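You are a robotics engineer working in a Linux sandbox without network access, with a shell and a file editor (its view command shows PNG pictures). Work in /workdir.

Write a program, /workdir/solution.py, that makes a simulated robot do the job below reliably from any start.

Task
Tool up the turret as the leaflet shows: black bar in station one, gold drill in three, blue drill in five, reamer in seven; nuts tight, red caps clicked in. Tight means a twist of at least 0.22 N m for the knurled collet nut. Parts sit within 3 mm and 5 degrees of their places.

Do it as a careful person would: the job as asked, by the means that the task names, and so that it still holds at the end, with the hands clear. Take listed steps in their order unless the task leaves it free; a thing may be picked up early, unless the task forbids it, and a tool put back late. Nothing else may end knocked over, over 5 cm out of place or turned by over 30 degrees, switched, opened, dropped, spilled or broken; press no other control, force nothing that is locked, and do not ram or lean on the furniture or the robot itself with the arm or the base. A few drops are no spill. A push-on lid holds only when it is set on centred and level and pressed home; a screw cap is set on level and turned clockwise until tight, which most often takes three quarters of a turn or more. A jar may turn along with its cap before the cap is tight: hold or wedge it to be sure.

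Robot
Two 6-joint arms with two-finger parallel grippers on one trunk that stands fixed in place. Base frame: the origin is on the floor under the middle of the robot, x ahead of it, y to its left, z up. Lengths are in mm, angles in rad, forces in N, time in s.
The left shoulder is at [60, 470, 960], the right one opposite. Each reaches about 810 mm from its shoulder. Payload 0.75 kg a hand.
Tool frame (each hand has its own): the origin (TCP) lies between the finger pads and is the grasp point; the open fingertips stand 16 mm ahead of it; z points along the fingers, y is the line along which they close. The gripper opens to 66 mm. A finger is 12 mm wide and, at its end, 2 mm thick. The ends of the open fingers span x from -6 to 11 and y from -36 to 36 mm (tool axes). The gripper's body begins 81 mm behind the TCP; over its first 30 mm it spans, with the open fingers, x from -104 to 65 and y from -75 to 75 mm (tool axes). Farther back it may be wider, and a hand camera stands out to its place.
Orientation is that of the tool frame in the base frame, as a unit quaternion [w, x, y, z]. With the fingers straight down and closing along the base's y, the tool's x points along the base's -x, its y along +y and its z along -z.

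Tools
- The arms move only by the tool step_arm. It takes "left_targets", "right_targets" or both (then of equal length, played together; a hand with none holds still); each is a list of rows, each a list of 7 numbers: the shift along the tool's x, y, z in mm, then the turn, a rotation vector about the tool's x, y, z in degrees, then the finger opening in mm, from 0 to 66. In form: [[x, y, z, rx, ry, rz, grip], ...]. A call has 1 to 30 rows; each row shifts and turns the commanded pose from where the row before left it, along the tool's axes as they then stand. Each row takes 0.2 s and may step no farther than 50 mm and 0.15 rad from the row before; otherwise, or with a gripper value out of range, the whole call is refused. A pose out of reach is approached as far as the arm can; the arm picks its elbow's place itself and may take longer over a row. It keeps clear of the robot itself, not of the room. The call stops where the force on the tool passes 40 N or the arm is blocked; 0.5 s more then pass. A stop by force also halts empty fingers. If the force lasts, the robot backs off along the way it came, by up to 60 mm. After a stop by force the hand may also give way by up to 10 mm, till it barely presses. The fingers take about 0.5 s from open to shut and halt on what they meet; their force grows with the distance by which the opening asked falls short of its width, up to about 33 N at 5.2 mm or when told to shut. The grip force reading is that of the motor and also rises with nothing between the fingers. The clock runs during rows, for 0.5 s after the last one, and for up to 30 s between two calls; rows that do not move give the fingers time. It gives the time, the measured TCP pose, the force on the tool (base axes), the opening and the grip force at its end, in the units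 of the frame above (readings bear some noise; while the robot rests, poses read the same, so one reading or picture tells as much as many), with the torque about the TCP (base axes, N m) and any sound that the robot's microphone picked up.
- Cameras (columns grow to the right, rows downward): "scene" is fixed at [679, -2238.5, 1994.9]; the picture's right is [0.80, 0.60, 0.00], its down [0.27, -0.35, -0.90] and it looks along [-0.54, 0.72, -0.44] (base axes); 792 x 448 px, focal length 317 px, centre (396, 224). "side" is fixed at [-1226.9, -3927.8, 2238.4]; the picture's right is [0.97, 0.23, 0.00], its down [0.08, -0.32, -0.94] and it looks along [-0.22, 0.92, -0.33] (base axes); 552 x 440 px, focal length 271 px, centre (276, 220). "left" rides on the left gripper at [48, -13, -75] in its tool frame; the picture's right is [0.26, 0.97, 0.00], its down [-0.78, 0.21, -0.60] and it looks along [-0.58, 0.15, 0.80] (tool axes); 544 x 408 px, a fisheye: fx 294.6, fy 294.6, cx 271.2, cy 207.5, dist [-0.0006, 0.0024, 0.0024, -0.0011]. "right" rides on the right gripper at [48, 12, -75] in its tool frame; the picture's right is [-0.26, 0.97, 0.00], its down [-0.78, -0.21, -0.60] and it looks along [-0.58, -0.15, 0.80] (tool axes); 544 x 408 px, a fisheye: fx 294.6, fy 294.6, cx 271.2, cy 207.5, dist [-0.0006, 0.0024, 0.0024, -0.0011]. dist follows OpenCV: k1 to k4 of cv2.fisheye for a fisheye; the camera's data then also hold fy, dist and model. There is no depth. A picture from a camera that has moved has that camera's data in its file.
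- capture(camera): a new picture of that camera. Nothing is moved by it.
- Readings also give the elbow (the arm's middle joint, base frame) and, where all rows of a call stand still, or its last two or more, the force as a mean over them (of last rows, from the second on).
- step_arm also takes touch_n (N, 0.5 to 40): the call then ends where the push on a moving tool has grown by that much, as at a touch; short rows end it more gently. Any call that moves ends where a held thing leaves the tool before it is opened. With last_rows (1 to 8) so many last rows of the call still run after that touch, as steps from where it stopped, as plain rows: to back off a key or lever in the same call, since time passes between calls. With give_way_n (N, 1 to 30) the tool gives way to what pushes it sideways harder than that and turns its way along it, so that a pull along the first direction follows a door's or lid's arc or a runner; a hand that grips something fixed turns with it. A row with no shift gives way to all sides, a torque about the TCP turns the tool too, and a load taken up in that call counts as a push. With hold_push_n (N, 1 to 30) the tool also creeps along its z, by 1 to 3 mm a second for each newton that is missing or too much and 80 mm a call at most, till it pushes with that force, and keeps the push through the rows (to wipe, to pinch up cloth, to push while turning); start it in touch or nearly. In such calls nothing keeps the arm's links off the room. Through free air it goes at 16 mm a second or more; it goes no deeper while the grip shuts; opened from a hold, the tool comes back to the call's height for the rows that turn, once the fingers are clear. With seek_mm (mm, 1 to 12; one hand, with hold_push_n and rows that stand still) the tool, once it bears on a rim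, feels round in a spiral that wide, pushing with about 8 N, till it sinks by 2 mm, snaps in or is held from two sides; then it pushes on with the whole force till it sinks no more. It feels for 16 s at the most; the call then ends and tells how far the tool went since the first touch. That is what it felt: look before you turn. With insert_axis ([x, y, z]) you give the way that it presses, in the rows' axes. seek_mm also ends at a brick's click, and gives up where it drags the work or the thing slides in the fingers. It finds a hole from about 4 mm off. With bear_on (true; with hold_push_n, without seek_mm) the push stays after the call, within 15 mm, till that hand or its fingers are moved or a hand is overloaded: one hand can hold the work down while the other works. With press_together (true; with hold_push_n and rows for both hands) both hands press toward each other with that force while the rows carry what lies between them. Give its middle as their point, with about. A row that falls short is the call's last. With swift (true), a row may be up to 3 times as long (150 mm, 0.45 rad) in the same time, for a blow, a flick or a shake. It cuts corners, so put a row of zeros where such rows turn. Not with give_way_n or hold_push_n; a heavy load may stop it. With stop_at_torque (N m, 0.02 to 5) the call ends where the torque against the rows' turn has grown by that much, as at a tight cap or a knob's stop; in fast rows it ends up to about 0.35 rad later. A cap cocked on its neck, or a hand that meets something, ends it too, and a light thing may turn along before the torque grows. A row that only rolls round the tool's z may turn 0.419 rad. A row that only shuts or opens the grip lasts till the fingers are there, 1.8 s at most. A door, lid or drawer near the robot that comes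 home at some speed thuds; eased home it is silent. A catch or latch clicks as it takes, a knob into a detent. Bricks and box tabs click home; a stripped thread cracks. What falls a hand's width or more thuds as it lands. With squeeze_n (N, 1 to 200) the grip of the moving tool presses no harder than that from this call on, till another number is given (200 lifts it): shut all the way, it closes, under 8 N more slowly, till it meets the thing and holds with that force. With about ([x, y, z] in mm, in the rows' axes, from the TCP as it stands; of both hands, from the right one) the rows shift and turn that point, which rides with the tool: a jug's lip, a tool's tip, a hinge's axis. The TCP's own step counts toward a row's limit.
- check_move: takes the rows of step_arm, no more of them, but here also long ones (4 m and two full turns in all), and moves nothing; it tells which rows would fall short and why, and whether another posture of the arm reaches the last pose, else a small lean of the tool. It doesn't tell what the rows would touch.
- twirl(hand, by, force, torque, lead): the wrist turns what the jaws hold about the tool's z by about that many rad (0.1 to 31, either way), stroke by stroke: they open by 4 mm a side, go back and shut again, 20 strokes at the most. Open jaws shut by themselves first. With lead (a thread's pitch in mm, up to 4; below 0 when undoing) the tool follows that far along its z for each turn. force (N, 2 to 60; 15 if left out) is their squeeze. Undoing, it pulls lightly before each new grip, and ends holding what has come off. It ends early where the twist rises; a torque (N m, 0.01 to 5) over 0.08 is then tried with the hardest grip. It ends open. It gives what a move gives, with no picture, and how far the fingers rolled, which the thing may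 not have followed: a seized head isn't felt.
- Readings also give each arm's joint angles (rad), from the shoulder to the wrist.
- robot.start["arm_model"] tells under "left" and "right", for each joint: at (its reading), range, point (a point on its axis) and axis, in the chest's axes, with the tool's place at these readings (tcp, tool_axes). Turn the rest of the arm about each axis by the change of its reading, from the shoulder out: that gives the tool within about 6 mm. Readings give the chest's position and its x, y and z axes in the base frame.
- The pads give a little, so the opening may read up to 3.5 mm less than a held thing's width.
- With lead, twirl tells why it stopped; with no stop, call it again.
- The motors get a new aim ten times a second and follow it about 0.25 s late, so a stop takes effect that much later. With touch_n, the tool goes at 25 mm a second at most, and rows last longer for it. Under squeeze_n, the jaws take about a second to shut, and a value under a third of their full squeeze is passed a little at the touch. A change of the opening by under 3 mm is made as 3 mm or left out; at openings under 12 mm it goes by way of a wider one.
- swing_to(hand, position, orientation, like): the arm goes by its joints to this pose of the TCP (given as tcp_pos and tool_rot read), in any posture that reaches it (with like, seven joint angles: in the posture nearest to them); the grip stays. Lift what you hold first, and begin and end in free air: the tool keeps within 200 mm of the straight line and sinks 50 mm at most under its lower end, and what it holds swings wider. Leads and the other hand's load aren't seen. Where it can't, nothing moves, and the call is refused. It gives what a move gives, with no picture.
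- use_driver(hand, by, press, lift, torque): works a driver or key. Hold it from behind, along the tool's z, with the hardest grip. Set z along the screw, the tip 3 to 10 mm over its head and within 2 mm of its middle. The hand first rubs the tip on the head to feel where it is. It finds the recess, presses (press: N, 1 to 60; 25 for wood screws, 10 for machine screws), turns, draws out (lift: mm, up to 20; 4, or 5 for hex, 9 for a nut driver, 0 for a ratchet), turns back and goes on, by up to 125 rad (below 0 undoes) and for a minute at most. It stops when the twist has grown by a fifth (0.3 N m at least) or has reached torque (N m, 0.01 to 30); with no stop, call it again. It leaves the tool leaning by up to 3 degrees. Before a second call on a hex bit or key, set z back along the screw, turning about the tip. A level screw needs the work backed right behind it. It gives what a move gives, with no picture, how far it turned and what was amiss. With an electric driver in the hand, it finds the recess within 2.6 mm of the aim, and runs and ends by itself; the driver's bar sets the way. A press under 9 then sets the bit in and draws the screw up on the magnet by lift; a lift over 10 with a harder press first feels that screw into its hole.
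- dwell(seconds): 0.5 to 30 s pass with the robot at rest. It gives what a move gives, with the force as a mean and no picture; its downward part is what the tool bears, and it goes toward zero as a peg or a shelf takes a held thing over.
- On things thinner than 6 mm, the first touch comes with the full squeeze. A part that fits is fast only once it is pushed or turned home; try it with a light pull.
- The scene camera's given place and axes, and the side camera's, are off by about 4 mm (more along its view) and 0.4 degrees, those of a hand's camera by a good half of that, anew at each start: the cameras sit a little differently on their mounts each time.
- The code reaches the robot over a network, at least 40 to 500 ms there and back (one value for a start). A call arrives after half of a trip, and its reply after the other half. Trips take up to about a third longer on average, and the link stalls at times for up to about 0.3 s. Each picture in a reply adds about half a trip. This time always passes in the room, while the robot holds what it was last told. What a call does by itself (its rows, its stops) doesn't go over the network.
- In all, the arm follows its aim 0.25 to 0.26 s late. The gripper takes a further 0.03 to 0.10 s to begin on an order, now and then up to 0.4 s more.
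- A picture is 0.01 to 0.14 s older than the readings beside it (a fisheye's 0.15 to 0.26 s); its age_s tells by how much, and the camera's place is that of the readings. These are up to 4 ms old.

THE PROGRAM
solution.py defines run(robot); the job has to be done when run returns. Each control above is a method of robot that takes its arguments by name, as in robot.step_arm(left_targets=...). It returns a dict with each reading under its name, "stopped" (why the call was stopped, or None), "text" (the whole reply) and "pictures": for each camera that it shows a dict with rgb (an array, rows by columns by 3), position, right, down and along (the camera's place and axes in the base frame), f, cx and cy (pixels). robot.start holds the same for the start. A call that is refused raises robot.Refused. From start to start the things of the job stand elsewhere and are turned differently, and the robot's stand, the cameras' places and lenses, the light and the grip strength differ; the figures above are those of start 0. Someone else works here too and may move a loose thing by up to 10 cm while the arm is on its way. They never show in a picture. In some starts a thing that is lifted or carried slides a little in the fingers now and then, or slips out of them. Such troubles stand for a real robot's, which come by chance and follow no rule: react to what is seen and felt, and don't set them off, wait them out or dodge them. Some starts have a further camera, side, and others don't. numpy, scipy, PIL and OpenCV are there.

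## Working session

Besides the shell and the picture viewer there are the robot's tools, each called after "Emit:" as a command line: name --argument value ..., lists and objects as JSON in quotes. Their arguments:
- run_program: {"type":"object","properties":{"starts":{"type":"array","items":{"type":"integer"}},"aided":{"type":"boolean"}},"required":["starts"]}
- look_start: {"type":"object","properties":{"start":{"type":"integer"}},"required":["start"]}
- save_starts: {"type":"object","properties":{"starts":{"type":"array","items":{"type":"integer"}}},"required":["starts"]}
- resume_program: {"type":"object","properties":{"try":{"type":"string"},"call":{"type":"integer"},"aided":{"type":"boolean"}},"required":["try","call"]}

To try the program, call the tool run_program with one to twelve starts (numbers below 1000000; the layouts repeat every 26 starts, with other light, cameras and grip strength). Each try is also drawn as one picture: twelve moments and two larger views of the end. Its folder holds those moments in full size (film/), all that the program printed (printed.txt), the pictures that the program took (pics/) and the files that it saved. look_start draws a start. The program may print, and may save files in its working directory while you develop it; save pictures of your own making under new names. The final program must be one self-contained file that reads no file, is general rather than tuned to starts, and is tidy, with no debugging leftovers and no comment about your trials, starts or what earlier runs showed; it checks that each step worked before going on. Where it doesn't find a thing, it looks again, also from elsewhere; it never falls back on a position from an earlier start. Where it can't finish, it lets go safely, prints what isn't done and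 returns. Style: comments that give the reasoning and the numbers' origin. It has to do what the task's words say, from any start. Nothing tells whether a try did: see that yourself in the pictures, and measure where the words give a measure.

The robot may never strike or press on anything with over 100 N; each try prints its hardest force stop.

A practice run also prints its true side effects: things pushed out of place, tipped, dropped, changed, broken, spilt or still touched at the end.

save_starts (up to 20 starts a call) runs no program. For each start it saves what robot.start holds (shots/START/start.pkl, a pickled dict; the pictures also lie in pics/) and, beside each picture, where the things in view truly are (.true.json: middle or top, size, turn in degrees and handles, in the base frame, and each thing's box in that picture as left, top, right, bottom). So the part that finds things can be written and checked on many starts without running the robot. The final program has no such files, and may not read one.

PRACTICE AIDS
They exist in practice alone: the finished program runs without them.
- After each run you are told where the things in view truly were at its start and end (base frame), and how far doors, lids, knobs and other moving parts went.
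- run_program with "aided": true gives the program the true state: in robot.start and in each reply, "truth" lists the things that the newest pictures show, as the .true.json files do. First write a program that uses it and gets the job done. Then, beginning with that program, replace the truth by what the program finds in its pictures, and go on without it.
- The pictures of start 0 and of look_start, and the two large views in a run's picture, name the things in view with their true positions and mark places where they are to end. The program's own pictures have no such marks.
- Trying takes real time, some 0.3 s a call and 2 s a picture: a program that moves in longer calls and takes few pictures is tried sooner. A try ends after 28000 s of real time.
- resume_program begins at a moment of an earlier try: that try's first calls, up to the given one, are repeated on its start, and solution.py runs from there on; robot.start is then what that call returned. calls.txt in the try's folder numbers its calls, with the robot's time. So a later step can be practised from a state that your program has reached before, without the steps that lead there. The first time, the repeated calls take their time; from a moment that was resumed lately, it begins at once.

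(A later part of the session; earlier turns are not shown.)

```bash
cd /workdir && cat src/k_job.py
```

```text
# ------------------------------------------------------------------------------------ the job
class Step:
    """One part's place in the turret: how deep its foot goes into the station, or into an earlier part."""

    def __init__(self, kind, number, depth, into=None, over=None):
        self.kind, self.number, self.depth, self.into, self.over = kind, number, depth, into, over
        self.part = None
        self.done = self.clicked = False
        self.failures = 0

    def __str__(self):
        return f"the {self.kind.name} of station {self.number}"

    @property
    def ready(self):
        return all(step.done for step in (self.into, self.over) if step)

    def mouth(self, bench):
        if self.into is None:
            return Mouth(bench(station(self.number)))
        below = self.into.part
        return Mouth((below.pose if below else self.into.pose(bench))(UP * self.into.kind.length), below)

    def pose(self, bench):
        return Pose(self.mouth(bench).point - UP * self.depth)

    def is_home(self, bench, pose):
        """Whether a part with this pose is down in its seat; a nut may also be anywhere on its thread."""
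        height = pose.p[2] - self.pose(bench).p[2]
        return -2.2 - THREAD_LENGTH * (self.kind is NUT) < height < 2.2

    def accept(self, part):
        self.part, part.step = part, self

    def site(self, bench, solids):
        mouth = self.mouth(bench)
        if self.over:
            # The nut is narrowest at its top, which meets the tool's end when the foot is this far past it.
            mouth = Mouth(self.over.part.pose(UP * (self.over.kind.length - 20)), self.over.part, guides=False)
        return Site(self.kind, self.pose(bench), solids, mouth)


class ChuckStep(Step):
    """What is left of a collet station's four steps once the nut has joined their parts: to tighten it."""

    def __init__(self, kind, number):
        super().__init__(kind, number, SHANK)
        self.home, self.tight = number, False

    def __str__(self):
        return f"the {self.kind.name} for station {self.home}"

    def send_to(self, number):
        self.number, self.part.step, self.part = number, None, None


def leaflet_steps():
    """The steps in the leaflet's order. The depths are those of the parts' shanks and bores."""
    caps = [Step(CAP, number, 14.5) for number in (2, 4, 6, 8)]
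    holders = [Step(COLLET_HOLDER, number, SHANK) for number in (7, 3)]
    collets = [Step(COLLET, holder.number, 25.0, holder) for holder in holders]
    tools = [Step(kind, collet.number, 38.0, collet) for kind, collet in zip((REAMER, GOLD_DRILL), collets)]
    nuts = [Step(NUT, holder.number, 3.0, holder, tool) for holder, tool in zip(holders, tools)]
    borers = [Step(BORING_HOLDER, number, SHANK) for number in (5, 1)]
    sleeves = [Step(SLEEVE, borer.number, 29.0, borer) for borer in borers]
    bars = [Step(kind, sleeve.number, 39.0, sleeve) for kind, sleeve in zip((BLUE_DRILL, BLACK_BAR), sleeves)]
    return caps + holders + collets + tools + nuts + borers + sleeves + bars


MOST_FAILURES = 7
AWKWARD, AWKWARD_FOR_TWO = 7.0, 27.0  # costs above these mean a stretched arm or little room


class Job:
    def __init__(self, robot):
        self.rig = Rig(robot)
        self.scout = Scout(self.rig)
        self.steps = leaflet_steps()
        self.carry = None
        self.lost = 0  # parts that a thorough search has not brought to light
        self.stocktakings = 0

    @property
    def loose(self):
        return [part for part in self.scout.parts if not part.step]

    def slots(self, kind):
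        """Holes for a part to stand in, as mouth and depth. A tool has its rack, and collets and sleeves that are empty."""
        bench, depth = self.scout.bench, RACKS["tool rack"][1] - TOOL_SLOTS[0][2]
        if kind not in TOOLS:
            return [(Mouth(bench(station(number))), SHANK) for number in (1, 3, 5, 7)]
        return [(Mouth(bench(slot + UP * depth)), depth) for slot in TOOL_SLOTS] + [
            (step.mouth(bench), step.depth) for step in self.steps if step.kind in TOOLS and step.ready and not step.part]

    def source(self, part, more=()):
        return Site(part.kind, part.pose, self.scout.solids([part]) + list(more))

    def fit_at(self, step, views, highest):
        """The best fit of the step's part on its axis, from its seat up to that much higher."""
        pose, solids = step.pose(self.scout.bench), self.scout.solids([step.part, self.carry and self.carry.part])
        doubt = np.diag(spread([0.8, 0.8, 2.0], 1.0) ** 2)
        fits = [Fit(step.kind, pose.shifted(UP * up), doubt, views, solids)
                for up in np.arange(-THREAD_LENGTH * (step.kind is NUT), highest, 3.0)]
        return max(fits, key=lambda fit: fit.merit + 0.08 * step.is_home(self.scout.bench, fit.pose))

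    def review(self, step, views):
        """Brings what is known about a step's place up to date."""
        scout, part = self.scout, step.part
        if not step.ready:
            gone = True
        elif part:
            near = views_of(part.middle, views, scout.solids([part]))
            fit = near and scout.refit(part, near, SEATED)
            gone = fit and fit.count > 80 and fit.merit < 0.2
        else:
            gone, near = False, views_of(step.mouth(scout.bench).point + 10 * UP, views, scout.solids())
            fit = near and step.kind in scout.missing() and self.fit_at(step, near, step.depth + 6)
            if fit and fit.merit > SURE:
                scout.parts.append(Part(step.kind, fit.pose))
                if step.is_home(scout.bench, fit.pose) and (step.clicked or step.kind is not CAP):
                    step.accept(scout.parts[-1])
        if part and gone:
            scout.parts.remove(part)
            step.part, step.done = None, False

    def take_stock(self):
        """Finds all the parts anew; while some are missing, it looks again from elsewhere."""
        scout, views, self.carry = self.scout, [], None
        self.stocktakings += 1
        for distance, swing in ((320, 0.25 * (self.stocktakings % 3 - 1)), (270, 0.5), (250, -0.5)):
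            views += scout.survey(distance, swing)
            scout.find_leaflet(views)
            scout.parts = [part for part in scout.parts if part.step]
            for step in self.steps:
                self.review(step, views)
            scout.find_loose(views, [Pose(mouth.point - UP * depth) for mouth, depth in self.slots(REAMER)])
            if len(scout.missing()) <= self.lost:
                break
        self.lost = len(scout.missing())

    def best_way(self, parts, site_for):
        """The cheapest way for one of the parts to its site: cost, first carry, part and site; or None."""
        best = None
        for part in parts:
            site = site_for(part)
            way = first_leg(self.rig, self.source(part), site, self.slots(part.kind), best[0] if best else math.inf)
            best = (*way, part, site) if way else best
        return best

    def move(self, part, leg):
        self.carry = Carry(self.scout, part, leg.hold)
        self.carry.take(leg.source, leg.taking)
        self.carry.put(leg.target, leg.target.options[leg.hold.key])

    def set_aside(self, part, neighbour=None):
        """Moves a part to where it can still be taken when the turret is complete, and the neighbour too."""
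        bench, best = self.scout.bench, None
        source = self.source(part)
        built = [rod for step in self.steps if step.kind is not part.kind for rod in step.kind.rods(step.pose(bench))]
        for site in standing_rests(part.kind, bench, source.solids + built * part.kind.stands, self.slots(part.kind)):
            later = taking_cost(self.rig, site)
            if neighbour and later < AWKWARD:
                solids = self.scout.solids([part, neighbour]) + part.solids(site.pose)
                later = max(later, taking_cost(self.rig, Site(neighbour.kind, neighbour.pose, solids)) / 2)
            way = later < AWKWARD and norm(site.pose.p - part.pose.p) > 20 and first_leg(
                self.rig, source, site, [], best[0] - later if best else math.inf)
            best = (way[0] + later, way[1]) if way else best
        if best:
            self.move(part, best[1])
        return bool(best)

    def drag(self, part, cost, limit):
        """Drags a part over the table to where taking it costs less, with a tool dipped into its bore.

        The limit is on the cost of reaching it with the tool. Returns whether the part was dragged.
        """
        scout = self.scout
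        if not part.kind.bore or part.pose.R[2, 2] < 0.99 or abs(part.pose.p[2] - scout.bench.p[2]) > 1:
            return False
        dipped = Pose(part.pose(UP * (part.kind.length - DIP)))
        for _ in range(3):
            way = self.best_way([stick for stick in self.loose if stick.kind in TOOLS],
                                lambda stick: Site(stick.kind, dipped, scout.solids([stick]), limit=limit))
            if way is None:
                break
            _, leg, stick, site = way
            if leg.target is not site:
                self.move(stick, leg)
                continue
            end = best_drag(self.rig, leg, Site(part.kind, part.pose, scout.solids([part, stick])), cost - LEG_COST)
            if end is None:
                break
            self.carry = Carry(scout, stick, leg.hold)
            self.carry.take(leg.source, leg.taking)
            self.carry.bring_over(site, site.options[leg.hold.key])
            self.carry.drag(part, end)
            self.carry.put_away(self.slots(stick.kind))
            return True
        return False

    def draw_near(self):
        """Parts behind the turret can only be got at while it is still low, so they are seen to early."""
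        for part in self.loose:
            cost = taking_cost(self.rig, Site(part.kind, part.pose, self.scout.solids(self.loose)))
            if cost > 2 * AWKWARD:
                self.drag(part, cost, AWKWARD + 1)

    def candidates(self, step):
        """The loose parts that a step can use. One that is already part of the way in is the one to go on with."""
        parts, place = [part for part in self.loose if part.kind is step.kind], step.pose(self.scout.bench).p
        return [part for part in parts if norm((part.middle - place)[:2]) < 8] or parts

    def make_way(self, step):
        """Moves aside the parts that lie on the step's place, or that it would put out of reach."""
        pose = step.pose(self.scout.bench)
        balls, rods = placed(step.kind.balls, pose), step.kind.rods(pose)
        for part in self.loose:
            if self.candidates(step) == [part]:
                continue
            if min(clearance(balls + [0, 0, up, 0], part.solids()) for up in (0, 20, 40)) < 4:
                if not self.set_aside(part):
                    raise Trouble(f"a {part.kind.name} is in the way")
            elif norm((part.middle - pose.p)[:2]) < 230 and part.kind.stands:
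                after = taking_cost(self.rig, self.source(part, rods))
                if after > AWKWARD and after > taking_cost(self.rig, self.source(part)) + 0.5:
                    self.set_aside(part)

    def uncover(self, part):
        """Makes a part easier to take, by moving a neighbour or dragging it off; returns whether it could."""
        cost = taking_cost(self.rig, self.source(part))
        for other in sorted(self.loose, key=lambda other: norm(other.middle - part.middle))[1:6]:
            freed = taking_cost(self.rig, Site(part.kind, part.pose, self.scout.solids([part, other])))
            if other.kind.stands and freed + LEG_COST < cost and self.set_aside(other, part):
                return True
        return cost > 2 * AWKWARD and self.drag(part, cost, math.inf)

    def fetch(self, step):
        """Brings the handiest part of its kind to the step's place."""
        scout = self.scout
        for _ in range(5):
            best = self.best_way(self.candidates(step), lambda part: step.site(scout.bench, scout.solids([part])))
            if (best is None or best[0] > 2 * LEG_COST) and any(map(self.uncover, self.candidates(step))):
                continue
            if best is None:
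                raise Trouble("there is no way to fetch it")
            _, leg, part, target = best
            try:
                self.move(part, leg)
            finally:
                if self.carry.site is target:
                    step.clicked = self.carry.clicked
            if leg.target is target:
                return part
        raise Trouble("it is still on its way")

    def screw_on(self, step):
        """Turns the nut down. From then on the four parts of its station are one chuck, with one step."""
        scout, seat = self.scout, step.pose(self.scout.bench).shifted(-UP * THREAD_LENGTH)
        fit = self.fit_at(step, [run_down(scout, step.part, seat)], 13)
        step.part.pose = fit.pose
        if fit.merit < PRESENT or fit.pose.p[2] > seat.p[2] + 2.5:
            raise Trouble("it has not come down its thread")
        chuck = ChuckStep(chuck_of(step.over.kind), step.number)
        chuck.accept(Part(chuck.kind, step.into.part.pose))
        self.steps.insert(self.steps.index(step), chuck)
        scout.parts.append(chuck.part)
        scout.kit.append(chuck.kind)
        for joined in (step, step.over, step.over.into, step.into):
            self.steps.remove(joined)
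            scout.parts.remove(joined.part)
            scout.kit.remove(joined.kind)

    def finish_chuck(self, step):
        """Tightens a chuck. Where that is awkward for two hands, it goes for that to station one, which both reach."""
        # The last two tries are kept for getting it back to its own station.
        if not step.tight and (step.number == step.home or step.failures < MOST_FAILURES - 2):
            can_go = step.failures < MOST_FAILURES - 2 and not any(other.number == 1 and other.part for other in self.steps)
            hands = plan_tightening(self.scout, step.part, AWKWARD_FOR_TWO if can_go else math.inf)
            if hands:
                tighten(*hands)
                step.tight = True
            elif can_go:
                step.send_to(1)
            else:
                raise Trouble("there is no room for both hands")
        elif step.number != step.home:
            step.send_to(step.home)
        else:
            step.done = True

    def do(self, step):
        scout = self.scout
        if step.part is None:
            # The right hand can pass a tool to the left one only once there is a collet to stand it in.
            if step.failures < 2 and (step is self.steps[0] or step.kind in TOOLS):
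                self.draw_near()
            self.make_way(step)
            part = self.fetch(step)
            fit = self.fit_at(step, [scout.look(self.carry.hand)], 13)
            part.pose = fit.pose
            if fit.merit < PRESENT or not step.is_home(scout.bench, fit.pose):
                raise Trouble("it is not seen in its seat")
            if step.kind is CAP and not step.clicked:
                raise Trouble("it has not clicked in")
            step.accept(part)
        if step.kind is NUT:
            self.screw_on(step)
        elif isinstance(step, ChuckStep):
            self.finish_chuck(step)
        else:
            step.done = True

    def free_hand(self, hand):
        """Puts down what the hand holds, or lets go of what it grips."""
        rig, arm = self.rig, self.rig.arms[hand]
        for _ in range(3):
            if arm.load and self.carry.holds:
                try:
                    self.carry.put_away(self.slots(self.carry.kind))
                except Trouble as trouble:
                    rig.note_setback()
                    print(f"Putting down the {self.carry.kind.name}: {trouble}.")
        if arm.load and self.carry.holds:
            self.carry.lower(self.scout.bench.p[2])
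        if arm.load or arm.grip == 0:
            let_go(rig, hand, arm.opening + 14)

    def withdraw(self):
        """Gets both hands empty and out of the way; returns whether that worked."""
        for attempt in range(4):
            try:
                for hand in HANDS:
                    self.free_hand(hand)
                for hand in HANDS[::(-1) ** attempt]:
                    if attempt > 1:
                        self.rig.glide(hand, backed_off(self.rig.tool(hand), 15).shifted(15 * UP), rest=1)
                    self.scout.park(hand)
                return True
            except Trouble as trouble:
                print(f"Withdrawing: {trouble}.")
        return False

    def work(self):
        """Does the steps in their order. After any trouble the whole bench is looked over again."""
        known, checked, mishaps = False, False, 0
        while mishaps < 6:
            step = None
            try:
                if not self.scout.calibrated:
                    self.scout.find_bench()
                if not known:
                    self.take_stock()
                    known = True
                # A step that keeps failing waits for the others; they may clear the way for it.
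                step = min((step for step in self.steps if step.ready and not step.done and step.failures < MOST_FAILURES),
                           key=lambda step: step.failures // 4, default=None)
                if step:
                    checked = False
                    self.do(step)
                elif checked:
                    return
                else:
                    views, checked, self.carry = self.scout.round_turret(), True, None
                    for other in self.steps:
                        self.review(other, views)
                    known = len(self.scout.missing()) <= self.lost
            except Trouble as trouble:
                print(f"At {step}: {trouble}." if step else f"Looking round: {trouble}.")
                if step:
                    step.failures += 1
                else:
                    mishaps += 1
                known = False
                self.rig.note_setback()
                mishaps += not self.withdraw()


def run(robot):
    job = Job(robot)
    job.work()
    job.withdraw()
    left = [str(step) for step in job.steps if not step.done]
    print("Not done: " + "; ".join(left) + "." if left else "The turret is tooled up.")
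```

```bash
cd /workdir && cat src/h_eyes.py src/i_plan.py
```

```text
# ------------------------------------------------------------------------------------ looking
TABLE_HEIGHT = 740.0  # only to begin the search with; the pictures then give the true one
STANDING = np.diag(spread([2.5, 2.5, 0.3], 0.1) ** 2)
SEATED = np.diag(spread([0.8, 0.8, 0.4], 1.0) ** 2)
PRESENT = 0.33  # the least merit of a part that is looked for in one place only
PARKED = np.array([0.0, -0.55, 2.0, 0.0, 1.6, 0.0])


class Scout:
    """Takes pictures, and keeps the calibration and the list of parts up to date."""

    def __init__(self, rig):
        self.rig, self.calibration = rig, rig.calibration
        self.kit, self.parts = list(KIT), []
        self.leaflet = Pose([190.0, 0, 0])  # until it is found: the hands keep high till then
        self.wood = {hand: None for hand in HANDS}
        self.calibrated = False
        self.looked_into = []  # the places from which a part has seemed to be gone

    @property
    def bench(self):
        return self.calibration.bench

    def solids(self, without=()):
        if not self.calibration.sightings:
            return []
        return room_solids(self.bench, self.leaflet) + [
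            rod for part in self.parts if part.pose and part not in without for rod in part.solids()]

    def travel(self, hand, goal, rest=0, without=()):
        self.rig.travel(hand, goal, self.solids(without), rest)

    def park(self, hand):
        if np.abs(self.rig.arms[hand].q - PARKED).max() > 0.1:
            self.travel(hand, PARKED)

    def fit_mount(self, view):
        """Finds from the fingers how the camera sits on the hand."""
        mount, edges = MOUNTS[view.hand], finger_edges(view.opening)
        view.mask_fingers(mount)
        doubt = np.diag(spread([2, 2, 3], 0.25) ** 2)
        fits = [fit_camera(view, mount, doubt, edges, (10, 6, 3, 2), mount.shifted(shift), masked=False)
                for shift in (np.zeros(3), *(2.5 * np.eye(3)), *(-2.5 * np.eye(3)))]
        mount, (information, _), agrees, _ = max(fits, key=lambda fit: fit[2])
        if agrees > 0.6:
            self.calibration.add_mount(view.hand, mount, information)

    def camera_from_turret(self, view):
        """A first pose for a camera that may be some degrees off, from the ring of stations."""
        calibration = self.calibration
        known = bool(calibration.sightings)
        found = find_turret(view, TURRET_TOP + (self.bench.p[2] if known else TABLE_HEIGHT))
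        if found is None:
            return None
        pixels, numbers, middle = found
        if not known:
            calibration.put_bench(middle - UP * TURRET_TOP)
        expected, doubt = calibration.predict(view.hand, view.q)
        points, prior, camera = self.bench(np.array([station(n) for n in numbers])), np.linalg.inv(doubt), expected
        for _ in range(8):
            seen = view.project(points, camera)
            J = np.stack([(view.project(points, camera.nudged(1e-4 * e)) - seen).ravel() / 1e-4 for e in np.eye(6)], 1)
            pull = J.T @ (pixels - seen).ravel() + prior @ camera.step_to(expected)
            camera = camera.nudged(np.linalg.solve(J.T @ J + prior, pull))
        return camera

    def look(self, hand):
        """Takes a picture and works out where the camera truly was."""
        calibration, view = self.calibration, self.rig.picture(hand)
        count = sum(sighting[0] == hand for sighting in calibration.sightings)
        if count < 3:
            self.fit_mount(view)
        mount = calibration.mounts[hand]
        view.mask_fingers(mount)
        view.place(calibration.predict(hand, view.q)[0], mount)
        start = self.camera_from_turret(view) if count < 3 else view.camera
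        if start is None:
            return view
        view.place(start, mount)
        expected, doubt = calibration.predict(hand, view.q)
        load = self.rig.arms[hand].load
        held = load.solids(view.tool @ load.grasp) if load else []
        view.blockers = [Balls("other arm", self.rig.balls(OTHER[hand]))]
        parts = [rod for part in self.parts if part.pose for rod in part.solids()]
        edges = visible_fixture_edges(view, self.bench, parts + held + view.blockers)
        if len(edges) >= 40:
            camera, evidence, agrees, _ = fit_camera(view, expected, doubt, edges,
                                                     (8, 6, 4, 3, 2) if count < 6 else (5, 3, 2), start)
            if agrees > 0.45:
                calibration.add(hand, view.q, camera, *evidence)
                view.place(camera, mount)
                view.anchored = True
        view.backdrop = Backdrop(view, self.bench, room_solids(self.bench, self.leaflet) + held, self.wood[hand])
        self.wood[hand] = view.backdrop.wood
        return view

    def for_arm(self, view, pose):
        """A pose seen in a view, as the arm's readings would have it: what they are still off by drops out."""
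        return self.calibration.tool(view.hand, view.q) @ view.tool.inv() @ pose

    def viewpoint(self, hand, target, distance, towards, lean):
        """The posture from which the target is seen clear of the fingers, if the arm has one."""
        mount, R = self.calibration.mounts[hand], aimed(towards, lean)
        sight = R @ mount.R @ unit([0.0, -0.27, 1.0])  # above the fingertips in the picture
        q = self.calibration.joints(hand, Pose(target - distance * sight - R @ mount.p, R))
        return q if usable(hand, q) else None

    def look_at(self, hand, target, distance, swing=0.0, leans=range(8, 70, 8)):
        """A picture of the target with the first of the leans that the arm can manage; None if there is none."""
        towards, solids = heading(target - SHOULDER[hand]) + MIRROR[hand] * swing, self.solids()
        for lean in leans:
            q = self.viewpoint(hand, target, distance, towards, lean * DEG)
            if q is not None and strain(q) < 3 and clearance(self.rig.balls(hand, q), solids) > 25:
                self.travel(hand, q, rest=1)
                return self.look(hand)
        return None

    def find_bench(self):
        """Looks for the turret from high up, then calibrates each arm on it from all round."""
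        for hand in HANDS:
            self.park(hand)
        for hand in HANDS:
            for x, y in ((480, 0), (480, -200), (400, 150), (620, -100)):
                guess = self.bench.p if self.calibration.sightings else np.array([x, MIRROR[hand] * y, TABLE_HEIGHT])
                view = self.look_at(hand, guess + UP * TURRET_TOP, 370, y / 1000, (12, 20, 28, 36))
                if view and view.anchored:
                    break
            else:
                raise Trouble("the turret was not found")
            for distance, swing, lean in ((330, -45, 15), (310, 40, 15), (300, 0, 45), (280, -70, 10), (280, 20, 0)):
                for share in (1.0, 0.5):
                    if self.look_at(hand, self.bench(UP * TURRET_TOP), distance, share * swing * DEG, range(lean, 50, 8)):
                        break
            self.park(hand)
        self.calibrated = True

    def survey(self, distance, swing):
        """Pictures of the whole table top, each place in three or more."""
        views = []
        for hand in HANDS:
            self.park(OTHER[hand])
            for row, y in enumerate((460, 280, 100)):
                for x in (-130, 30, 190)[::(-1) ** row]:
                    target = self.bench([x, -MIRROR[hand] * y, 0])
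                    views.append(self.look_at(hand, target, distance, swing))
        return [view for view in views if view]

    def round_turret(self):
        """Pictures of the turret from all the sides that the arms can see it from."""
        views = []
        for hand in HANDS:
            self.park(OTHER[hand])
            for swing in (-0.7, 0.0, 0.7):
                views.append(self.look_at(hand, self.bench(UP * 110), 290, swing, (40, 32, 24, 48, 16)))
        return [view for view in views if view]

    def find_leaflet(self, views):
        for view in views:
            view.backdrop = Backdrop(view, self.bench, fixture_solids(self.bench), self.wood[view.hand])
        self.leaflet = leaflet_place(views, self.bench)

    def find_loose(self, views, slots):
        """Finds the parts that are missing from the list; slots are the poses that tools may stand in."""
        for view in views:
            view.backdrop = Backdrop(view, self.bench, self.solids(), self.wood[view.hand])
        for fit in find_tools([kind for kind in self.missing() if kind in TOOLS], slots, views, self.solids()):
            self.parts.append(Part(fit.kind, fit.pose))
        for fit in find_parts(self.missing(), views, self.bench, self.solids()):
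            fit = Fit(fit.kind, *self.at_rest(fit.kind, fit.pose), fit.views, fit.solids, (3, 2))
            self.parts.append(Part(fit.kind, fit.pose))

    def missing(self):
        kinds = list(self.kit)
        for part in self.parts:
            kinds.remove(part.kind)
        return kinds

    def at_rest(self, kind, pose):
        """The pose and doubt to begin a loose part's fit with: if it is close to a level surface, it rests on it."""
        axis, middle, doubt = pose.R[:, 2], pose(UP * kind.length / 2), np.diag(spread([2, 2, 1], 3) ** 2)
        on_end = abs(axis[2]) > math.cos(7 * DEG)
        low = middle - UP * kind.length / 2 if on_end else kind.lowest(pose)
        gap = low[2] - self.bench.p[2] - float(level_under(low[None], self.bench)[0])
        if abs(gap) > (2.5 if on_end else 6):
            return pose, doubt
        if on_end:
            return kind.resting(UP * np.sign(axis[2]), low - UP * gap), STANDING
        rise = np.r_[UP, cross(low - middle, UP)]  # of the lowest point, for each shift and turn
        return pose.shifted(-UP * gap), np.linalg.inv(np.linalg.inv(doubt) + np.outer(rise, rise) / 0.3 ** 2)

    def refit(self, part, views, doubt):
        """Fits a part where it is believed to be."""
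        return Fit(part.kind, part.pose, doubt, views, self.solids([part]), (7, 4, 3, 2))

    def confirm(self, part, views):
        """Makes sure that a loose part is where it was, and sharpens its pose."""
        fit = Fit(part.kind, *self.at_rest(part.kind, part.pose), views, self.solids([part]), (7, 4, 3, 2))
        if fit.merit < PRESENT:
            raise Trouble(f"the {part.kind.name} is not where it was")
        part.pose = fit.pose

    def check_unmoved(self, view):
        """Someone else may have moved a part: where it stood, the view then shows the bare bench."""
        for part in self.parts:
            if part.step or not part.pose or any(norm(part.middle - spot) < 10 for spot in self.looked_into):
                continue
            core = part.pose(part.kind.core)
            bare = sample(view.backdrop.evidence, view.project(core) / 2, cv2.INTER_NEAREST) < 0
            if bare.mean() > 0.7 and (bare & ~hidden(self.solids([part]), view.camera.p, core)).mean() > 0.7:
                # Steel on a steel rack looks bare too, but there its colour is still right.
                fit = self.refit(part, [view], STANDING)
                if fit.agrees < PRESENT and fit.coloured < 0.3:
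                    self.looked_into.append(part.middle)
                    raise Trouble(f"a {part.kind.name} has been moved")


# ---------------------------------------------------------------------------- choosing a grasp
BACK_OFF = 42.0  # from this far back along the fingers the hand has the part in view and is clear
LEG_COST = 7.0  # what setting a part down on the way and taking it anew counts against a plan


class Hold:
    """A way to hold a part: the hand, its lean against the part's axis and the height gripped.

    pad is the point of the tool that is put on the axis, 6 mm short of the fingertips as a rule.
    cost is what speaks against the hold wherever it is used.
    """

    def __init__(self, hand, lean, height, depth=10.0, cost=0.0):
        self.hand, self.lean, self.height, self.cost = hand, lean, height, cost
        self.pad = np.array([3.5, 0.0, depth])
        self.key = (hand, round(lean, 3), round(height, 1), round(depth, 1))

    @staticmethod
    def of(hand, grasp):
        """The hold that a part has with this pose in the tool."""
        axis = grasp.R[:, 2]
        height = (np.array([3.5, 0.0, 10.0]) - grasp.p) @ axis
        hold = Hold(hand, math.atan2(-axis[0], -axis[2]), height)
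        hold.pad = grasp(UP * height)
        return hold

    def suits(self, kind):
        """Whether the pads lie on the part, and the rest of the hand is clear of it."""
        origin = Pose(np.zeros(3))
        # Beyond the part's end, only pads that point down its side get hold of it.
        if self.height > kind.length - 1.5 and abs(self.lean) > (55 if self.height > kind.length else 95) * DEG:
            return False
        own = placed(hand_balls(self.hand, grip_width(kind, self.height) + 2), self.tool(origin, 0.0))
        return clearance(own, kind.rods(origin)) > -1.5

    def tool(self, pose, spin):
        """The tool's pose on a part, coming at it from the side that spin gives."""
        R = aimed(spin, self.lean)
        return pose @ Pose(UP * self.height - R @ self.pad, R)


class Mouth:
    """A narrow place on a part's way down: where its foot is then, and the part, if any, that forms it."""

    def __init__(self, point, part=None, guides=True):
        self.point, self.part = point, part
        self.guides = guides  # whether it leads the part on to its seat


def lift_to_clear(kind, pose, solids):
    """How far the part has to go up to be well clear of all round it; the arm sags by up to 10 mm."""
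    balls = placed(kind.balls, pose)
    return 12.0 + next((up for up in range(10, 130, 5) if clearance(balls + [0, 0, up, 0], solids, 9.0) >= 9.0), 130)


class Site:
    """A place where a part rests or is to rest, and the mouth, if any, that it has to pass to get there."""

    def __init__(self, kind, pose, solids, mouth=None, limit=math.inf):
        # A turned part looks the same from all sides. With its x axis in the upright plane, the
        # spins 0 and pi are those at which the fingers close level.
        self.pose = Pose(pose.p, along(pose.R[:, 2]))
        self.kind, self.solids, self.mouth = kind, solids, mouth
        self.limit = limit  # the most that a hold and the way to come at the site with it may cost
        self.options = {}

    @cached_property
    def lift(self):
        return lift_to_clear(self.kind, self.pose, self.solids)

    def nearby(self, reach):
        return [solid for solid in self.solids if norm(solid.centre - self.pose.p) < solid.reach + reach]


def backed_off(tool, distance=BACK_OFF):
    return tool.shifted(-distance * tool.R[:, 2])


def grip_width(kind, height):
    """The widest that the part is under pads at that height."""
    return 2 * max(kind.radius_at(z) for z in np.clip(height + np.array([-3, 0, 3]), 0, kind.length))


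def jaw_rooms(kind, height):
    """Openings for coming at a part: with 8 mm to spare on each side, or less where it is crowded."""
    return [min(OPEN, grip_width(kind, height) + spare) for spare in (16, 8, 5)]


def strain(q):
    """What speaks against a posture: a straight elbow or wrist, and joints near their ends."""
    return (max(0.0, 0.9 - q[2]) * 8 + max(0.0, 0.75 - q[2]) * 22 + max(0.0, 0.6 - q[4]) * 10 + 0.8 * abs(q[3])
            + max(0.0, 0.25 - joint_room(q)) * 10)


def ill_repute(rig, hold, site):
    """What speaks against a hold where one much like it has gone wrong."""
    return 5.0 * sum(norm(place - site.pose.p) < 8 and other.hand == hold.hand and abs(other.height - hold.height) < 3
                     and abs(other.lean - hold.lean) < 15 * DEG for place, other in rig.setbacks)


class Approach:
    """How a hand comes at a site: from which side, and with the jaws how far open."""

    def __init__(self, cost, spin, opening):
        self.cost, self.spin, self.opening = cost, spin, opening


def postures_for(rig, hand, poses):
    """The postures for poses that follow each other, or None if the arm cannot take them all."""
    postures = []
    for pose in poses:
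        q = rig.calibration.joints(hand, pose)
        if not usable(hand, q) or (postures and np.abs(q - postures[0]).max() > 0.9):
            return None
        postures.append(q)
    return postures


def best_approach(rig, hold, site):
    """The best way to come at a site with this hold, or None."""
    if hold.key in site.options:
        return site.options[hold.key]
    hand, reachable = hold.hand, []
    outward = unit(site.pose.p - SHOULDER[hand])
    for spin in np.arange(0, 360, 10 if abs(site.pose.R[2, 2]) > 0.8 else 5) * DEG:
        tool = hold.tool(site.pose, spin)
        if tool.R[2, 2] > 0.05 or abs(tool.R[2, 1]) > 0.55 or tool.R[:, 2] @ outward < -0.55:
            continue
        poses = [tool, tool.shifted(UP * site.lift), backed_off(tool)]
        postures = postures_for(rig, hand, poses)
        if postures:
            reachable.append((max(strain(q) for q in postures) + 4 * abs(tool.R[2, 1]), spin, poses, postures))
    best, limit, solids = None, site.limit - hold.cost, site.nearby(330)
    for effort, spin, (tool, lifted, back), postures in sorted(reachable, key=lambda option: option[0]):
        for rank, opening in enumerate(jaw_rooms(site.kind, hold.height)):
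            cost, own = effort + 4 * rank + ill_repute(rig, hold, site), hand_balls(hand, opening)
            if cost >= limit or clearance(placed(own, tool), solids, 1.0) < 0.5:
                continue
            # The fingertips end just over what the part stands on; the room to the sides is what counts.
            swept = [tool.shifted(6 * UP), backed_off(tool, BACK_OFF / 2), back, tool.shifted(UP * site.lift / 2), lifted]
            arm = link_balls(links(hand, postures[0])[1])
            gap = clearance(np.vstack([placed(own, pose) for pose in swept] + [arm]), solids, 7.0)
            cost += 2.5 * (7.0 - gap)
            if gap > 1.0 and cost < limit:
                best, limit = Approach(cost, spin, opening), cost
    site.options[hold.key] = best
    return best


class Leg:
    """One carry: a hold that suits both the site it starts from and the one it ends at."""

    def __init__(self, cost, hold, source, target, taking):
        self.cost, self.hold, self.source, self.target, self.taking = cost, hold, source, target, taking


@lru_cache(maxsize=None)
def holds_of(kind):
    """All holds, best first.

    At a lean of about 30 degrees the camera sees both the part's foot and the hole under it. The
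    grip by the very tips is for thin things that lie flat.
    """
    holds = [Hold(hand, lean * DEG, height, depth, abs(lean - 30) * 3 * DEG + 4 * (lean < 10) + 2 * rank + 5 * (depth > 10))
             for lean in range(-150, 151, 10) for rank, height in enumerate(kind.grips) for hand in HANDS
             for depth in ((10.0, 13.2) if kind in TOOLS and not rank else (10.0,))]
    return sorted((hold for hold in holds if hold.suits(kind)), key=lambda hold: hold.cost)


def best_leg(rig, source, target, limit=math.inf):
    """The best single carry between two sites that costs less than the limit, or None."""
    best = None
    for hold in holds_of(source.kind):
        if hold.cost >= limit:
            break
        # The site that has been asked about more often has the answer at hand.
        first, second = sorted((source, target), key=lambda site: -len(site.options))
        one = best_approach(rig, hold, first)
        two = one and hold.cost + one.cost < limit and best_approach(rig, hold, second)
        if two and hold.cost + one.cost + two.cost < limit:
            limit = hold.cost + one.cost + two.cost
            best = Leg(limit, hold, source, target, source.options[hold.key])
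    return best


def free_places(bench, solids, room, lying):
    """Level places with that much room round them, well apart, those nearest to both arms first."""
    points = bench(ground_grid(np.arange(-180, 200, 10.0), np.arange(-540, 541, 10.0))).reshape(-1, 3)
    level = level_under(points, bench)
    points[:, 2] += level
    ring = np.array([flat(a) for a in np.arange(8) * math.pi / 4])
    good = (level_under(points[:, None] + 24 * ring, bench) == level[:, None]).all(1) & (level < (1 if lying else 50))
    for _, _, holes, radius in RACKS.values():
        for hole in holes:
            good &= np.linalg.norm((points - bench([*hole, 0]))[:, :2], axis=1) > radius + 22
    for solid in solids:
        for height in (12.0, 45.0):
            under = isinstance(solid, Prism) and solid.name in ("table", *RACKS)
            good &= (solid.distance(points + UP * height) > room) | (under and solid.high <= level)
    points, places = points[good], []
    while len(points):
        farthest = np.max([np.linalg.norm(points - shoulder, axis=1) for shoulder in SHOULDER.values()], 0)
        places.append(points[farthest.argmin()])
        points = points[np.linalg.norm(points - places[-1], axis=1) > 75]
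    return places


def standing_rests(kind, bench, solids, slots):
    """Sites where the part can be stood on the way; a slender one needs a slot (mouth and depth) for that."""
    if not kind.stands:
        sites = [Site(kind, Pose(mouth.point - UP * depth), solids, mouth) for mouth, depth in slots]
        return [site for site in sites if clearance(np.array([[*(site.mouth.point + 12 * UP), 1]]), solids) > 1]
    return [Site(kind, Pose(place), solids) for place in free_places(bench, solids, kind.radius + 20, False)[:10]]


def lying_rests(kind, bench, solids):
    return [Site(kind, kind.resting(kind.lying_axis(a * DEG), place), solids)
            for place in free_places(bench, solids, kind.length / 2 + 22, True)[:9] for a in range(0, 360, 30)]


def taking_cost(rig, site):
    """What speaks against the best way to take a part from the site."""
    least = math.inf
    for hold in holds_of(site.kind):
        approach = hold.cost < least and best_approach(rig, hold, site)
        least = min(least, hold.cost + approach.cost) if approach else least
    return least


def first_leg(rig, source, target, slots, limit=math.inf):
    """The cost of the best way from source to target, and its first carry; or None.

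    Where no one hold suits both sites, the part is set down on the way: upright to change hands,
    lying to be turned round or over.
    """
    kind, bench = source.kind, rig.calibration.bench
    leg = best_leg(rig, source, target, limit)
    best = leg and (leg.cost, leg)

    def bound():
        return best[0] if best else limit

    if bound() < LEG_COST + 2 or taking_cost(rig, source) > bound():
        return best
    standing = standing_rests(kind, bench, source.solids, slots)
    onward = {site: best_leg(rig, site, target, bound() - LEG_COST) for site in standing}
    for site in standing:
        leg = onward[site] and best_leg(rig, source, site, bound() - LEG_COST - onward[site].cost)
        if leg:
            best = leg.cost + LEG_COST + onward[site].cost, leg
    if bound() < 25 or angle_between(source.pose.R[:, 2], UP) < 30 * DEG:
        return best
    standing = sorted((site for site in standing if onward[site]), key=lambda site: onward[site].cost)[:3]
    for site in lying_rests(kind, bench, source.solids):
        leg = best_leg(rig, source, site, bound() - LEG_COST - 2)
        for end, rest in [(target, 0.0)] + [(via, LEG_COST + onward[via].cost) for via in standing] if leg else []:
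            second = best_leg(rig, site, end, bound() - LEG_COST - leg.cost - rest)
            if second:
                best = leg.cost + LEG_COST + second.cost + rest, leg
    return best


DIP = 18.0  # how deep a tool goes into the bore of a part that it drags


def best_drag(rig, leg, source, limit):
    """The best place that a straight drag can bring the part to; None if taking it there costs more than the limit.

    The leg brings the tool from its slot into the part; afterwards the tool will be back there.
    """
    kind, pose, hand, best = source.kind, source.pose, leg.hold.hand, None
    later = source.solids + leg.source.kind.rods(leg.source.pose)
    tool = leg.hold.tool(leg.target.pose, leg.target.options[leg.hold.key].spin)
    balls = np.vstack([placed(hand_balls(hand, 12), tool), placed(kind.balls, pose.shifted(8 * UP))])
    room = clearance(balls, source.solids, 7.0) - 1
    for towards in np.arange(24) * 15 * DEG:
        for way in range(10, 161, 10):
            shift = way * flat(towards)
            if (way / 100 > limit or clearance(balls + [*shift, 0], source.solids, room) < room
                    or not usable(hand, rig.calibration.joints(hand, tool.shifted(shift)))):
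                break
            cost = math.inf if way % 30 else way / 100 + taking_cost(rig, Site(kind, pose.shifted(shift), later))
            if cost < limit:
                limit, best = cost, pose.p + shift
    return best
```

```bash
cd /workdir && cat t45.py xlog.py state.py ex14.py build.py; ls runs | tail -8; grep -n "not arrived" runs/039_*/printed.txt
```

```text
from dev import *
S=pickle.load(open(f'runs/{sys.argv[1]}/servo.pkl','rb'))
for s in S:
    if int(sys.argv[2])<=s['call']<=int(sys.argv[3]):
        h=s['hand'];print(s['call'],h,'n',s['n'],'q0',s['q0'],'goal',s['goal'],'\n     q-goal(mrad)',((s['q']-s['goal'])*1000).round(),'tcp',forward(h,s['q']).p.round(),'miss',(forward(h,s['q']).p-forward(h,s['goal']).p).round(1),'F',s['F'],'M',s['M'],s['load'])


import pickle,time,resource
resource.setrlimit(resource.RLIMIT_DATA,(1_200_000_000,)*2)
np.set_printoptions(precision=1,suppress=True,linewidth=200)
LOGF=open('log.txt','w')
ROBOT=[None]
def log(*a): print(*a,file=LOGF,flush=True)
class Spy:
    def __init__(s,robot): s._r=robot; s.start=robot.start; s.Refused=robot.Refused; s.n=0; s.last=robot.start; s.truth=[]; s.O=None; ROBOT[0]=s; s.moves=[]
    def __getattr__(s,name):
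        def f(**k):
            r=getattr(s._r,name)(**k); s.n+=1; s.last=r
            if name=='capture': s.truth=r.get('truth') or []
            if r.get('stopped') or r.get('heard'): log('      !!',s.n,r.get('stopped'),r.get('heard'))
            if s.O is None:
                d=[t for t in s.truth if t['name']=='twist drill']
                if d: d=d[0]['centre'];s.O=np.array([round((d[0]-60)/5)*5,round((d[1]+192.5)/10)*10,740.])
            return r
        return f
SAVED=[];SERVO=[]
def wrap_method(cls,name):
    def deco(fn):
        old=getattr(cls,name)
        setattr(cls,name,lambda self,*a,**k: fn(old,self,*a,**k))
    return deco
@wrap_method(Scout,'look')
def _(old,self,hand):
    v=old(self,hand);B=self.bench.inv();R=ROBOT[0];load=self.rig.arms[hand].load
    pic=dict(R.last['pictures'][hand]);pic['jpg']=cv2.imencode('.jpg',pic.pop('rgb'),[cv2.IMWRITE_JPEG_QUALITY,96])[1]
    SAVED.append(dict(hand=hand,pic=pic,q=v.q,opening=v.opening,anchored=v.anchored,camera=P2(B@v.camera),
        mount=P2(self.calibration.mounts[hand]),bench=P2(self.bench),call=R.n,truth=R.truth,O=R.O,
        parts=[(p.kind.name,P2(B@p.pose)) for p in self.parts if p.pose],held=(load.kind.name,P2(load.grasp)) if load else None,
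        other=B(v.blockers[0].points) if v.blockers else None,otherr=v.blockers[0].radii if v.blockers else None))
    v.index=len(SAVED)-1
    return v
def save_views(): pickle.dump(SAVED,open('views.pkl','wb'));pickle.dump(SERVO,open('servo.pkl','wb'))
KN={'boring holder':BORING_HOLDER,'collet holder':COLLET_HOLDER,'reducing sleeve':SLEEVE,'spring collet':COLLET,'knurled collet nut':NUT,'blanking cap':CAP,'twist drill':GOLD_DRILL,'boring bar':BLACK_BAR,'reamer':REAMER,'short spot drill':BLUE_DRILL}
KINDS={k.name:k for k in KN.values()}
def vs_truth(sc,kind,pose):
    R=ROBOT[0]
    c=[t for t in R.truth if KN.get(t['name']) is kind]
    if not c or R.O is None: return ''
    p=sc.bench.inv()(pose(UP*kind.length/2))+R.O
    t=min(c,key=lambda t:norm(t['centre']-p));return 'T%s t%d/%d y%d'%(np.array(t['centre'])-p,t['tilt'],angle_between(pose.R[:,2],UP)/DEG+.5,t['yaw'])
@wrap_method(Rig,'follow')
def _(old,self,hand,path,*a,**k):
    arm=self.arms[hand];q0,aim,way=arm.q.copy(),arm.aim,arm.way.copy()
    try: old(self,hand,path,*a,**k)
    finally: SERVO.append(dict(hand=hand,q0=q0,aim=aim,way0=way,way=arm.way.copy(),goal=path[-1],n=len(path),q=arm.q.copy(),k=k,call=ROBOT[0].n,F=arm.force,M=arm.moment,load=arm.load and arm.load.kind.name))
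@wrap_method(Scout,'confirm')
def _(old,self,part,views):
    p0=part.pose;f=Fit(part.kind,*self.at_rest(part.kind,part.pose),views,self.solids([part]),(7,4,3,2))
    log('  confirm v',[v.index for v in views],[int(v.anchored) for v in views],'a%.2f c%.2f'%(f.agrees,f.coloured),'d',f.pose.p-p0.p,vs_truth(self,part.kind,f.pose))
    old(self,part,views)
@wrap_method(Carry,'take')
def _(old,self,site,ap):
    log('TAKE',self.kind.name,self.hand,'lean %.0f h%.0f spin %.0f open %.0f cost %.1f'%(self.hold.lean/DEG,self.hold.height,ap.spin/DEG,ap.opening,ap.cost),self.scout.bench.inv()(site.pose.p),'lift',site.lift,'call',ROBOT[0].n,'t',self.rig.reply['time'])
    old(self,site,ap)
@wrap_method(Carry,'bring_over')
def _(old,self,site,ap):
    log(' PUT',self.scout.bench.inv()(site.pose.p),'spin %.0f cost %.1f'%(ap.spin/DEG,ap.cost),'lift',site.lift,'w',self.arm.opening,'call',ROBOT[0].n)
    old(self,site,ap)
@wrap_method(Carry,'look')
def _(old,self,*a):
    g=self.part.grasp;f=old(self,*a);g2=self.part.grasp;v=self.view
    log('  look%s v%d%s'%('@' if a else '',v.index,'' if v.anchored else '(free)'),'a%.2f n%d'%(f.agrees,f.count),'dfoot',v.tool.R@(g2.p-g.p),'dax %.1f'%(angle_between(g.R[:,2],g2.R[:,2])/DEG),'corr',self.scout.for_arm(v,v.tool).p-v.tool.p,
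        *(['off',(v.tool@g2).p-self.site.mouth.point] if a else []),vs_truth(self.scout,self.kind,v.tool@g2))
    SAVED[-1]['held']=(self.kind.name,P2(g2))
    return f
@wrap_method(Carry,'find_mouth')
def _(old,self,m,pt):
    p=old(self,m,pt)
    if m and m.part: log('  mouth',p-pt,'a%.2f'%self.scout.refit(m.part,[self.view],SEATED).agrees,vs_truth(self.scout,m.part.kind,m.part.pose.shifted(p-pt)))
    return p
TRACE=[None]
@wrap_method(Rig,'shift')
def _(old,self,hand,move):
    old(self,hand,move)
    if TRACE[0]: TRACE[0]()
def traced(name,ref):
    @wrap_method(Carry,name)
    def _(old,self,*a):
        out=[]
        def f():
            m=self.foot()-ref(self,*a);out.append('%.1f,%.1f,%.1f(%.0f)'%(*m,self.arm.lead[2]))
        f();TRACE[0]=f;r=None
        try: r=old(self,*a)
        finally: TRACE[0]=None;log('   '+name,r,' '.join(out),'F',self.arm.force,'lead',self.arm.lead,'call',ROBOT[0].n)
        return r
traced('feel_down',lambda s,p,*a:p);traced('lower',lambda s,*a:s.site.pose.p);traced('click_in',lambda s:s.site.pose.p)
@wrap_method(Job,'fit_at')
def _(old,self,step,views,*a):
    f=old(self,step,views,*a)
    if len(views)==1 or f.merit>.4: log(' AT',step,'v',[v.index for v in views],'a%.2f c%.2f n%d'%(f.agrees,f.coloured,f.count),self.scout.bench.inv()(f.pose.p)-station(step.number)*[1,1,0],'home',step.is_home(self.scout.bench,f.pose),vs_truth(self.scout,step.kind,f.pose),'t',self.rig.reply['time'])
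    return f
@wrap_method(Job,'review')
def _(old,self,step,views):
    if step.part and step.ready:
        near=views_of(step.part.middle,views,self.scout.solids([step.part]));f=near and self.scout.refit(step.part,near,SEATED)
        if f: REV.append('%s%d %.2f/%d'%(step.kind.name[:3],step.number,f.merit,f.count))
    old(self,step,views)
    if step is self.steps[-1]: log('REVIEW',' '.join(REV));REV.clear()
REV=[]
@wrap_method(Job,'take_stock')
def _(old,self):
    old(self);log('STOCK missing',[k.name for k in self.scout.missing()],'odd',[(p.kind.name,self.scout.bench.inv()(p.middle).round(),round(angle_between(p.pose.R[:,2],UP)/DEG)) for p in self.loose if angle_between(p.pose.R[:,2],UP)>3*DEG],'call',ROBOT[0].n)
@wrap_method(Job,'set_aside')
def _(old,self,part,*a):
    log('ASIDE',part.kind.name);r=old(self,part,*a);log('ASIDE',r);return r
_print=print
def print(*a,**k):
    if 'file' in k: return _print(*a,**k)
    _print(*a,**k);log('PRINT',*a,'call',ROBOT[0].n)
@wrap_method(Spanner,'arrive')
def _(old,self):
    log('SPANNER',self.hand,self.part.kind.name,'lean %.0f spin %.0f'%(self.hold.lean/DEG,self.spin/DEG),'call',ROBOT[0].n);old(self)
    log('   ',vs_truth(self.scout,self.part.kind,self.part.pose),'w',self.rig.arms[self.hand].opening)
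SP={}
@wrap_method(Spanner,'swing')
def _(old,self,a,b,*r,**k):
    old(self,a,b,*r,**k);SP[self.hand]=self;arm=self.rig.arms[self.hand]
    if arm.grip==0:
        o=self.rig.arms[OTHER[self.hand]];tw=(o.moment+cross((self.rig.tool(o.hand).p-self.part.pose.p)/1000,o.force))[2]
        log('   swing %.0f>%.0f'%(a/DEG,b/DEG),'got %.1f'%(wrap(heading(self.rig.tool(self.hand).R[:,1])-heading(self.tool(b).R[:,1]))/DEG),self.rig.tool(self.hand)(self.hold.pad)-self.tool(b)(self.hold.pad),'F',arm.force,'tw %.2f'%self.twist(),*(['other %.2f'%tw,o.force] if o.grip==0 else []))
def dump_state(job,tag):
    R=ROBOT[0];pickle.dump(dict(get_state(job),O=R.O),open(f'state_{tag}.pkl','wb'));log('STATE',tag,'call',R.n,'t',job.rig.reply['time'])
def load_state(job,path):
    st=pickle.load(open(path,'rb'));set_state(job,st);ROBOT[0].O=st['O']
COUNT=[0]
@wrap_method(Job,'do')
def _(old,self,step):
    dump_state(self,str(COUNT[0]));COUNT[0]+=1;log('DO',step,step.number,'f',step.failures);old(self,step)
@wrap_method(Carry,'drag')
def _(old,self,other,end):
    B=self.scout.bench.inv();log('DRAG',other.kind.name,B(other.pose.p),B(end),'call',ROBOT[0].n);old(self,other,end);log('DRAGGED',B(other.pose.p))

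def P2(p): return None if p is None else (p.p,p.R)
def P1(p): return None if p is None else Pose(*p)
def get_state(job):
    sc=job.scout;c=sc.calibration
    return dict(x=c.x,guess=c.guess,doubt=c.doubt,bench=P2(c.bench),sight=[(h,q,P2(s),i) for h,q,s,i in c.sightings],ms=[(h,P2(m),i) for h,m,i in c.mount_sightings],
      parts=[(p.kind.name,P2(p.pose),P2(p.grasp),job.steps.index(p.step) if p.step else None) for p in sc.parts],leaflet=P2(sc.leaflet),wood=sc.wood,done=[s.done for s in job.steps],
      chucks=[(s.home,s.number,s.tight) for s in job.steps if isinstance(s,ChuckStep)],setbacks=[(p,h.hand,h.lean,h.height) for p,h in sc.rig.setbacks],
      arms={h:(a.way,a.grip,sc.parts.index(a.load) if a.load else None) for h,a in sc.rig.arms.items()})
def set_state(job,st):
    sc=job.scout;c=sc.calibration
    c.x,c.guess,c.doubt=st['x'],st['guess'],st['doubt'];c.sightings=[(h,q,P1(s),i) for h,q,s,i in st['sight']];c.mount_sightings=[(h,P1(m),i) for h,m,i in st['ms']]
    c.bench=P1(st['bench']);c.update();sc.parts=[]
    for home,number,tight in st.get('chucks',[]):
        step=next(s for s in job.steps if s.kind is NUT and s.number==home);ch=ChuckStep(chuck_of(step.over.kind),home);ch.number,ch.tight=number,tight
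        job.steps.insert(job.steps.index(step),ch);sc.kit.append(ch.kind)
        for j in (step,step.over,step.over.into,step.into): job.steps.remove(j);sc.kit.remove(j.kind)
    K={k.name:k for k in sc.kit}
    for n,p,g,k in st['parts']:
        part=Part(K[n],P1(p));part.grasp=P1(g);sc.parts.append(part)
        if k is not None: job.steps[k].accept(part)
    for s,d in zip(job.steps,st['done']): s.done=s.clicked=d
    sc.calibrated=True;sc.leaflet=P1(st['leaflet']);sc.wood=st['wood'];sc.rig.setbacks=[(p,Hold(*h)) for p,*h in st.get('setbacks',[])]
    for h,(w,g,l) in st['arms'].items():
        a=sc.rig.arms[h];a.way,a.grip,a.load=w,g,None if l is None else sc.parts[l]
_run=run
def run(robot):
    global MOST_FAILURES
    MOST_FAILURES=5
    try: _run(Spy(robot))
    finally: save_views()
import glob,sys
def source(extra=()):
    return ''.join(open(f).read() for f in sorted(glob.glob('/workdir/src/*.py'))+list(extra))
if __name__=='__main__':
    open('/workdir/solution.py','w').write(source(sys.argv[1:]))
037_start22
038_start22
039_start2
039_start20
039_start22
039_start6
039_start7
039_start9
runs/039_start2/printed.txt:7:Looking round: the right arm has not arrived.
runs/039_start22/printed.txt:3:Withdrawing: the right arm has not arrived.
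runs/039_start22/printed.txt:5:At the boring holder of station 1: the right arm has not arrived.
runs/039_start6/printed.txt:2:Withdrawing: the left arm has not arrived.
```

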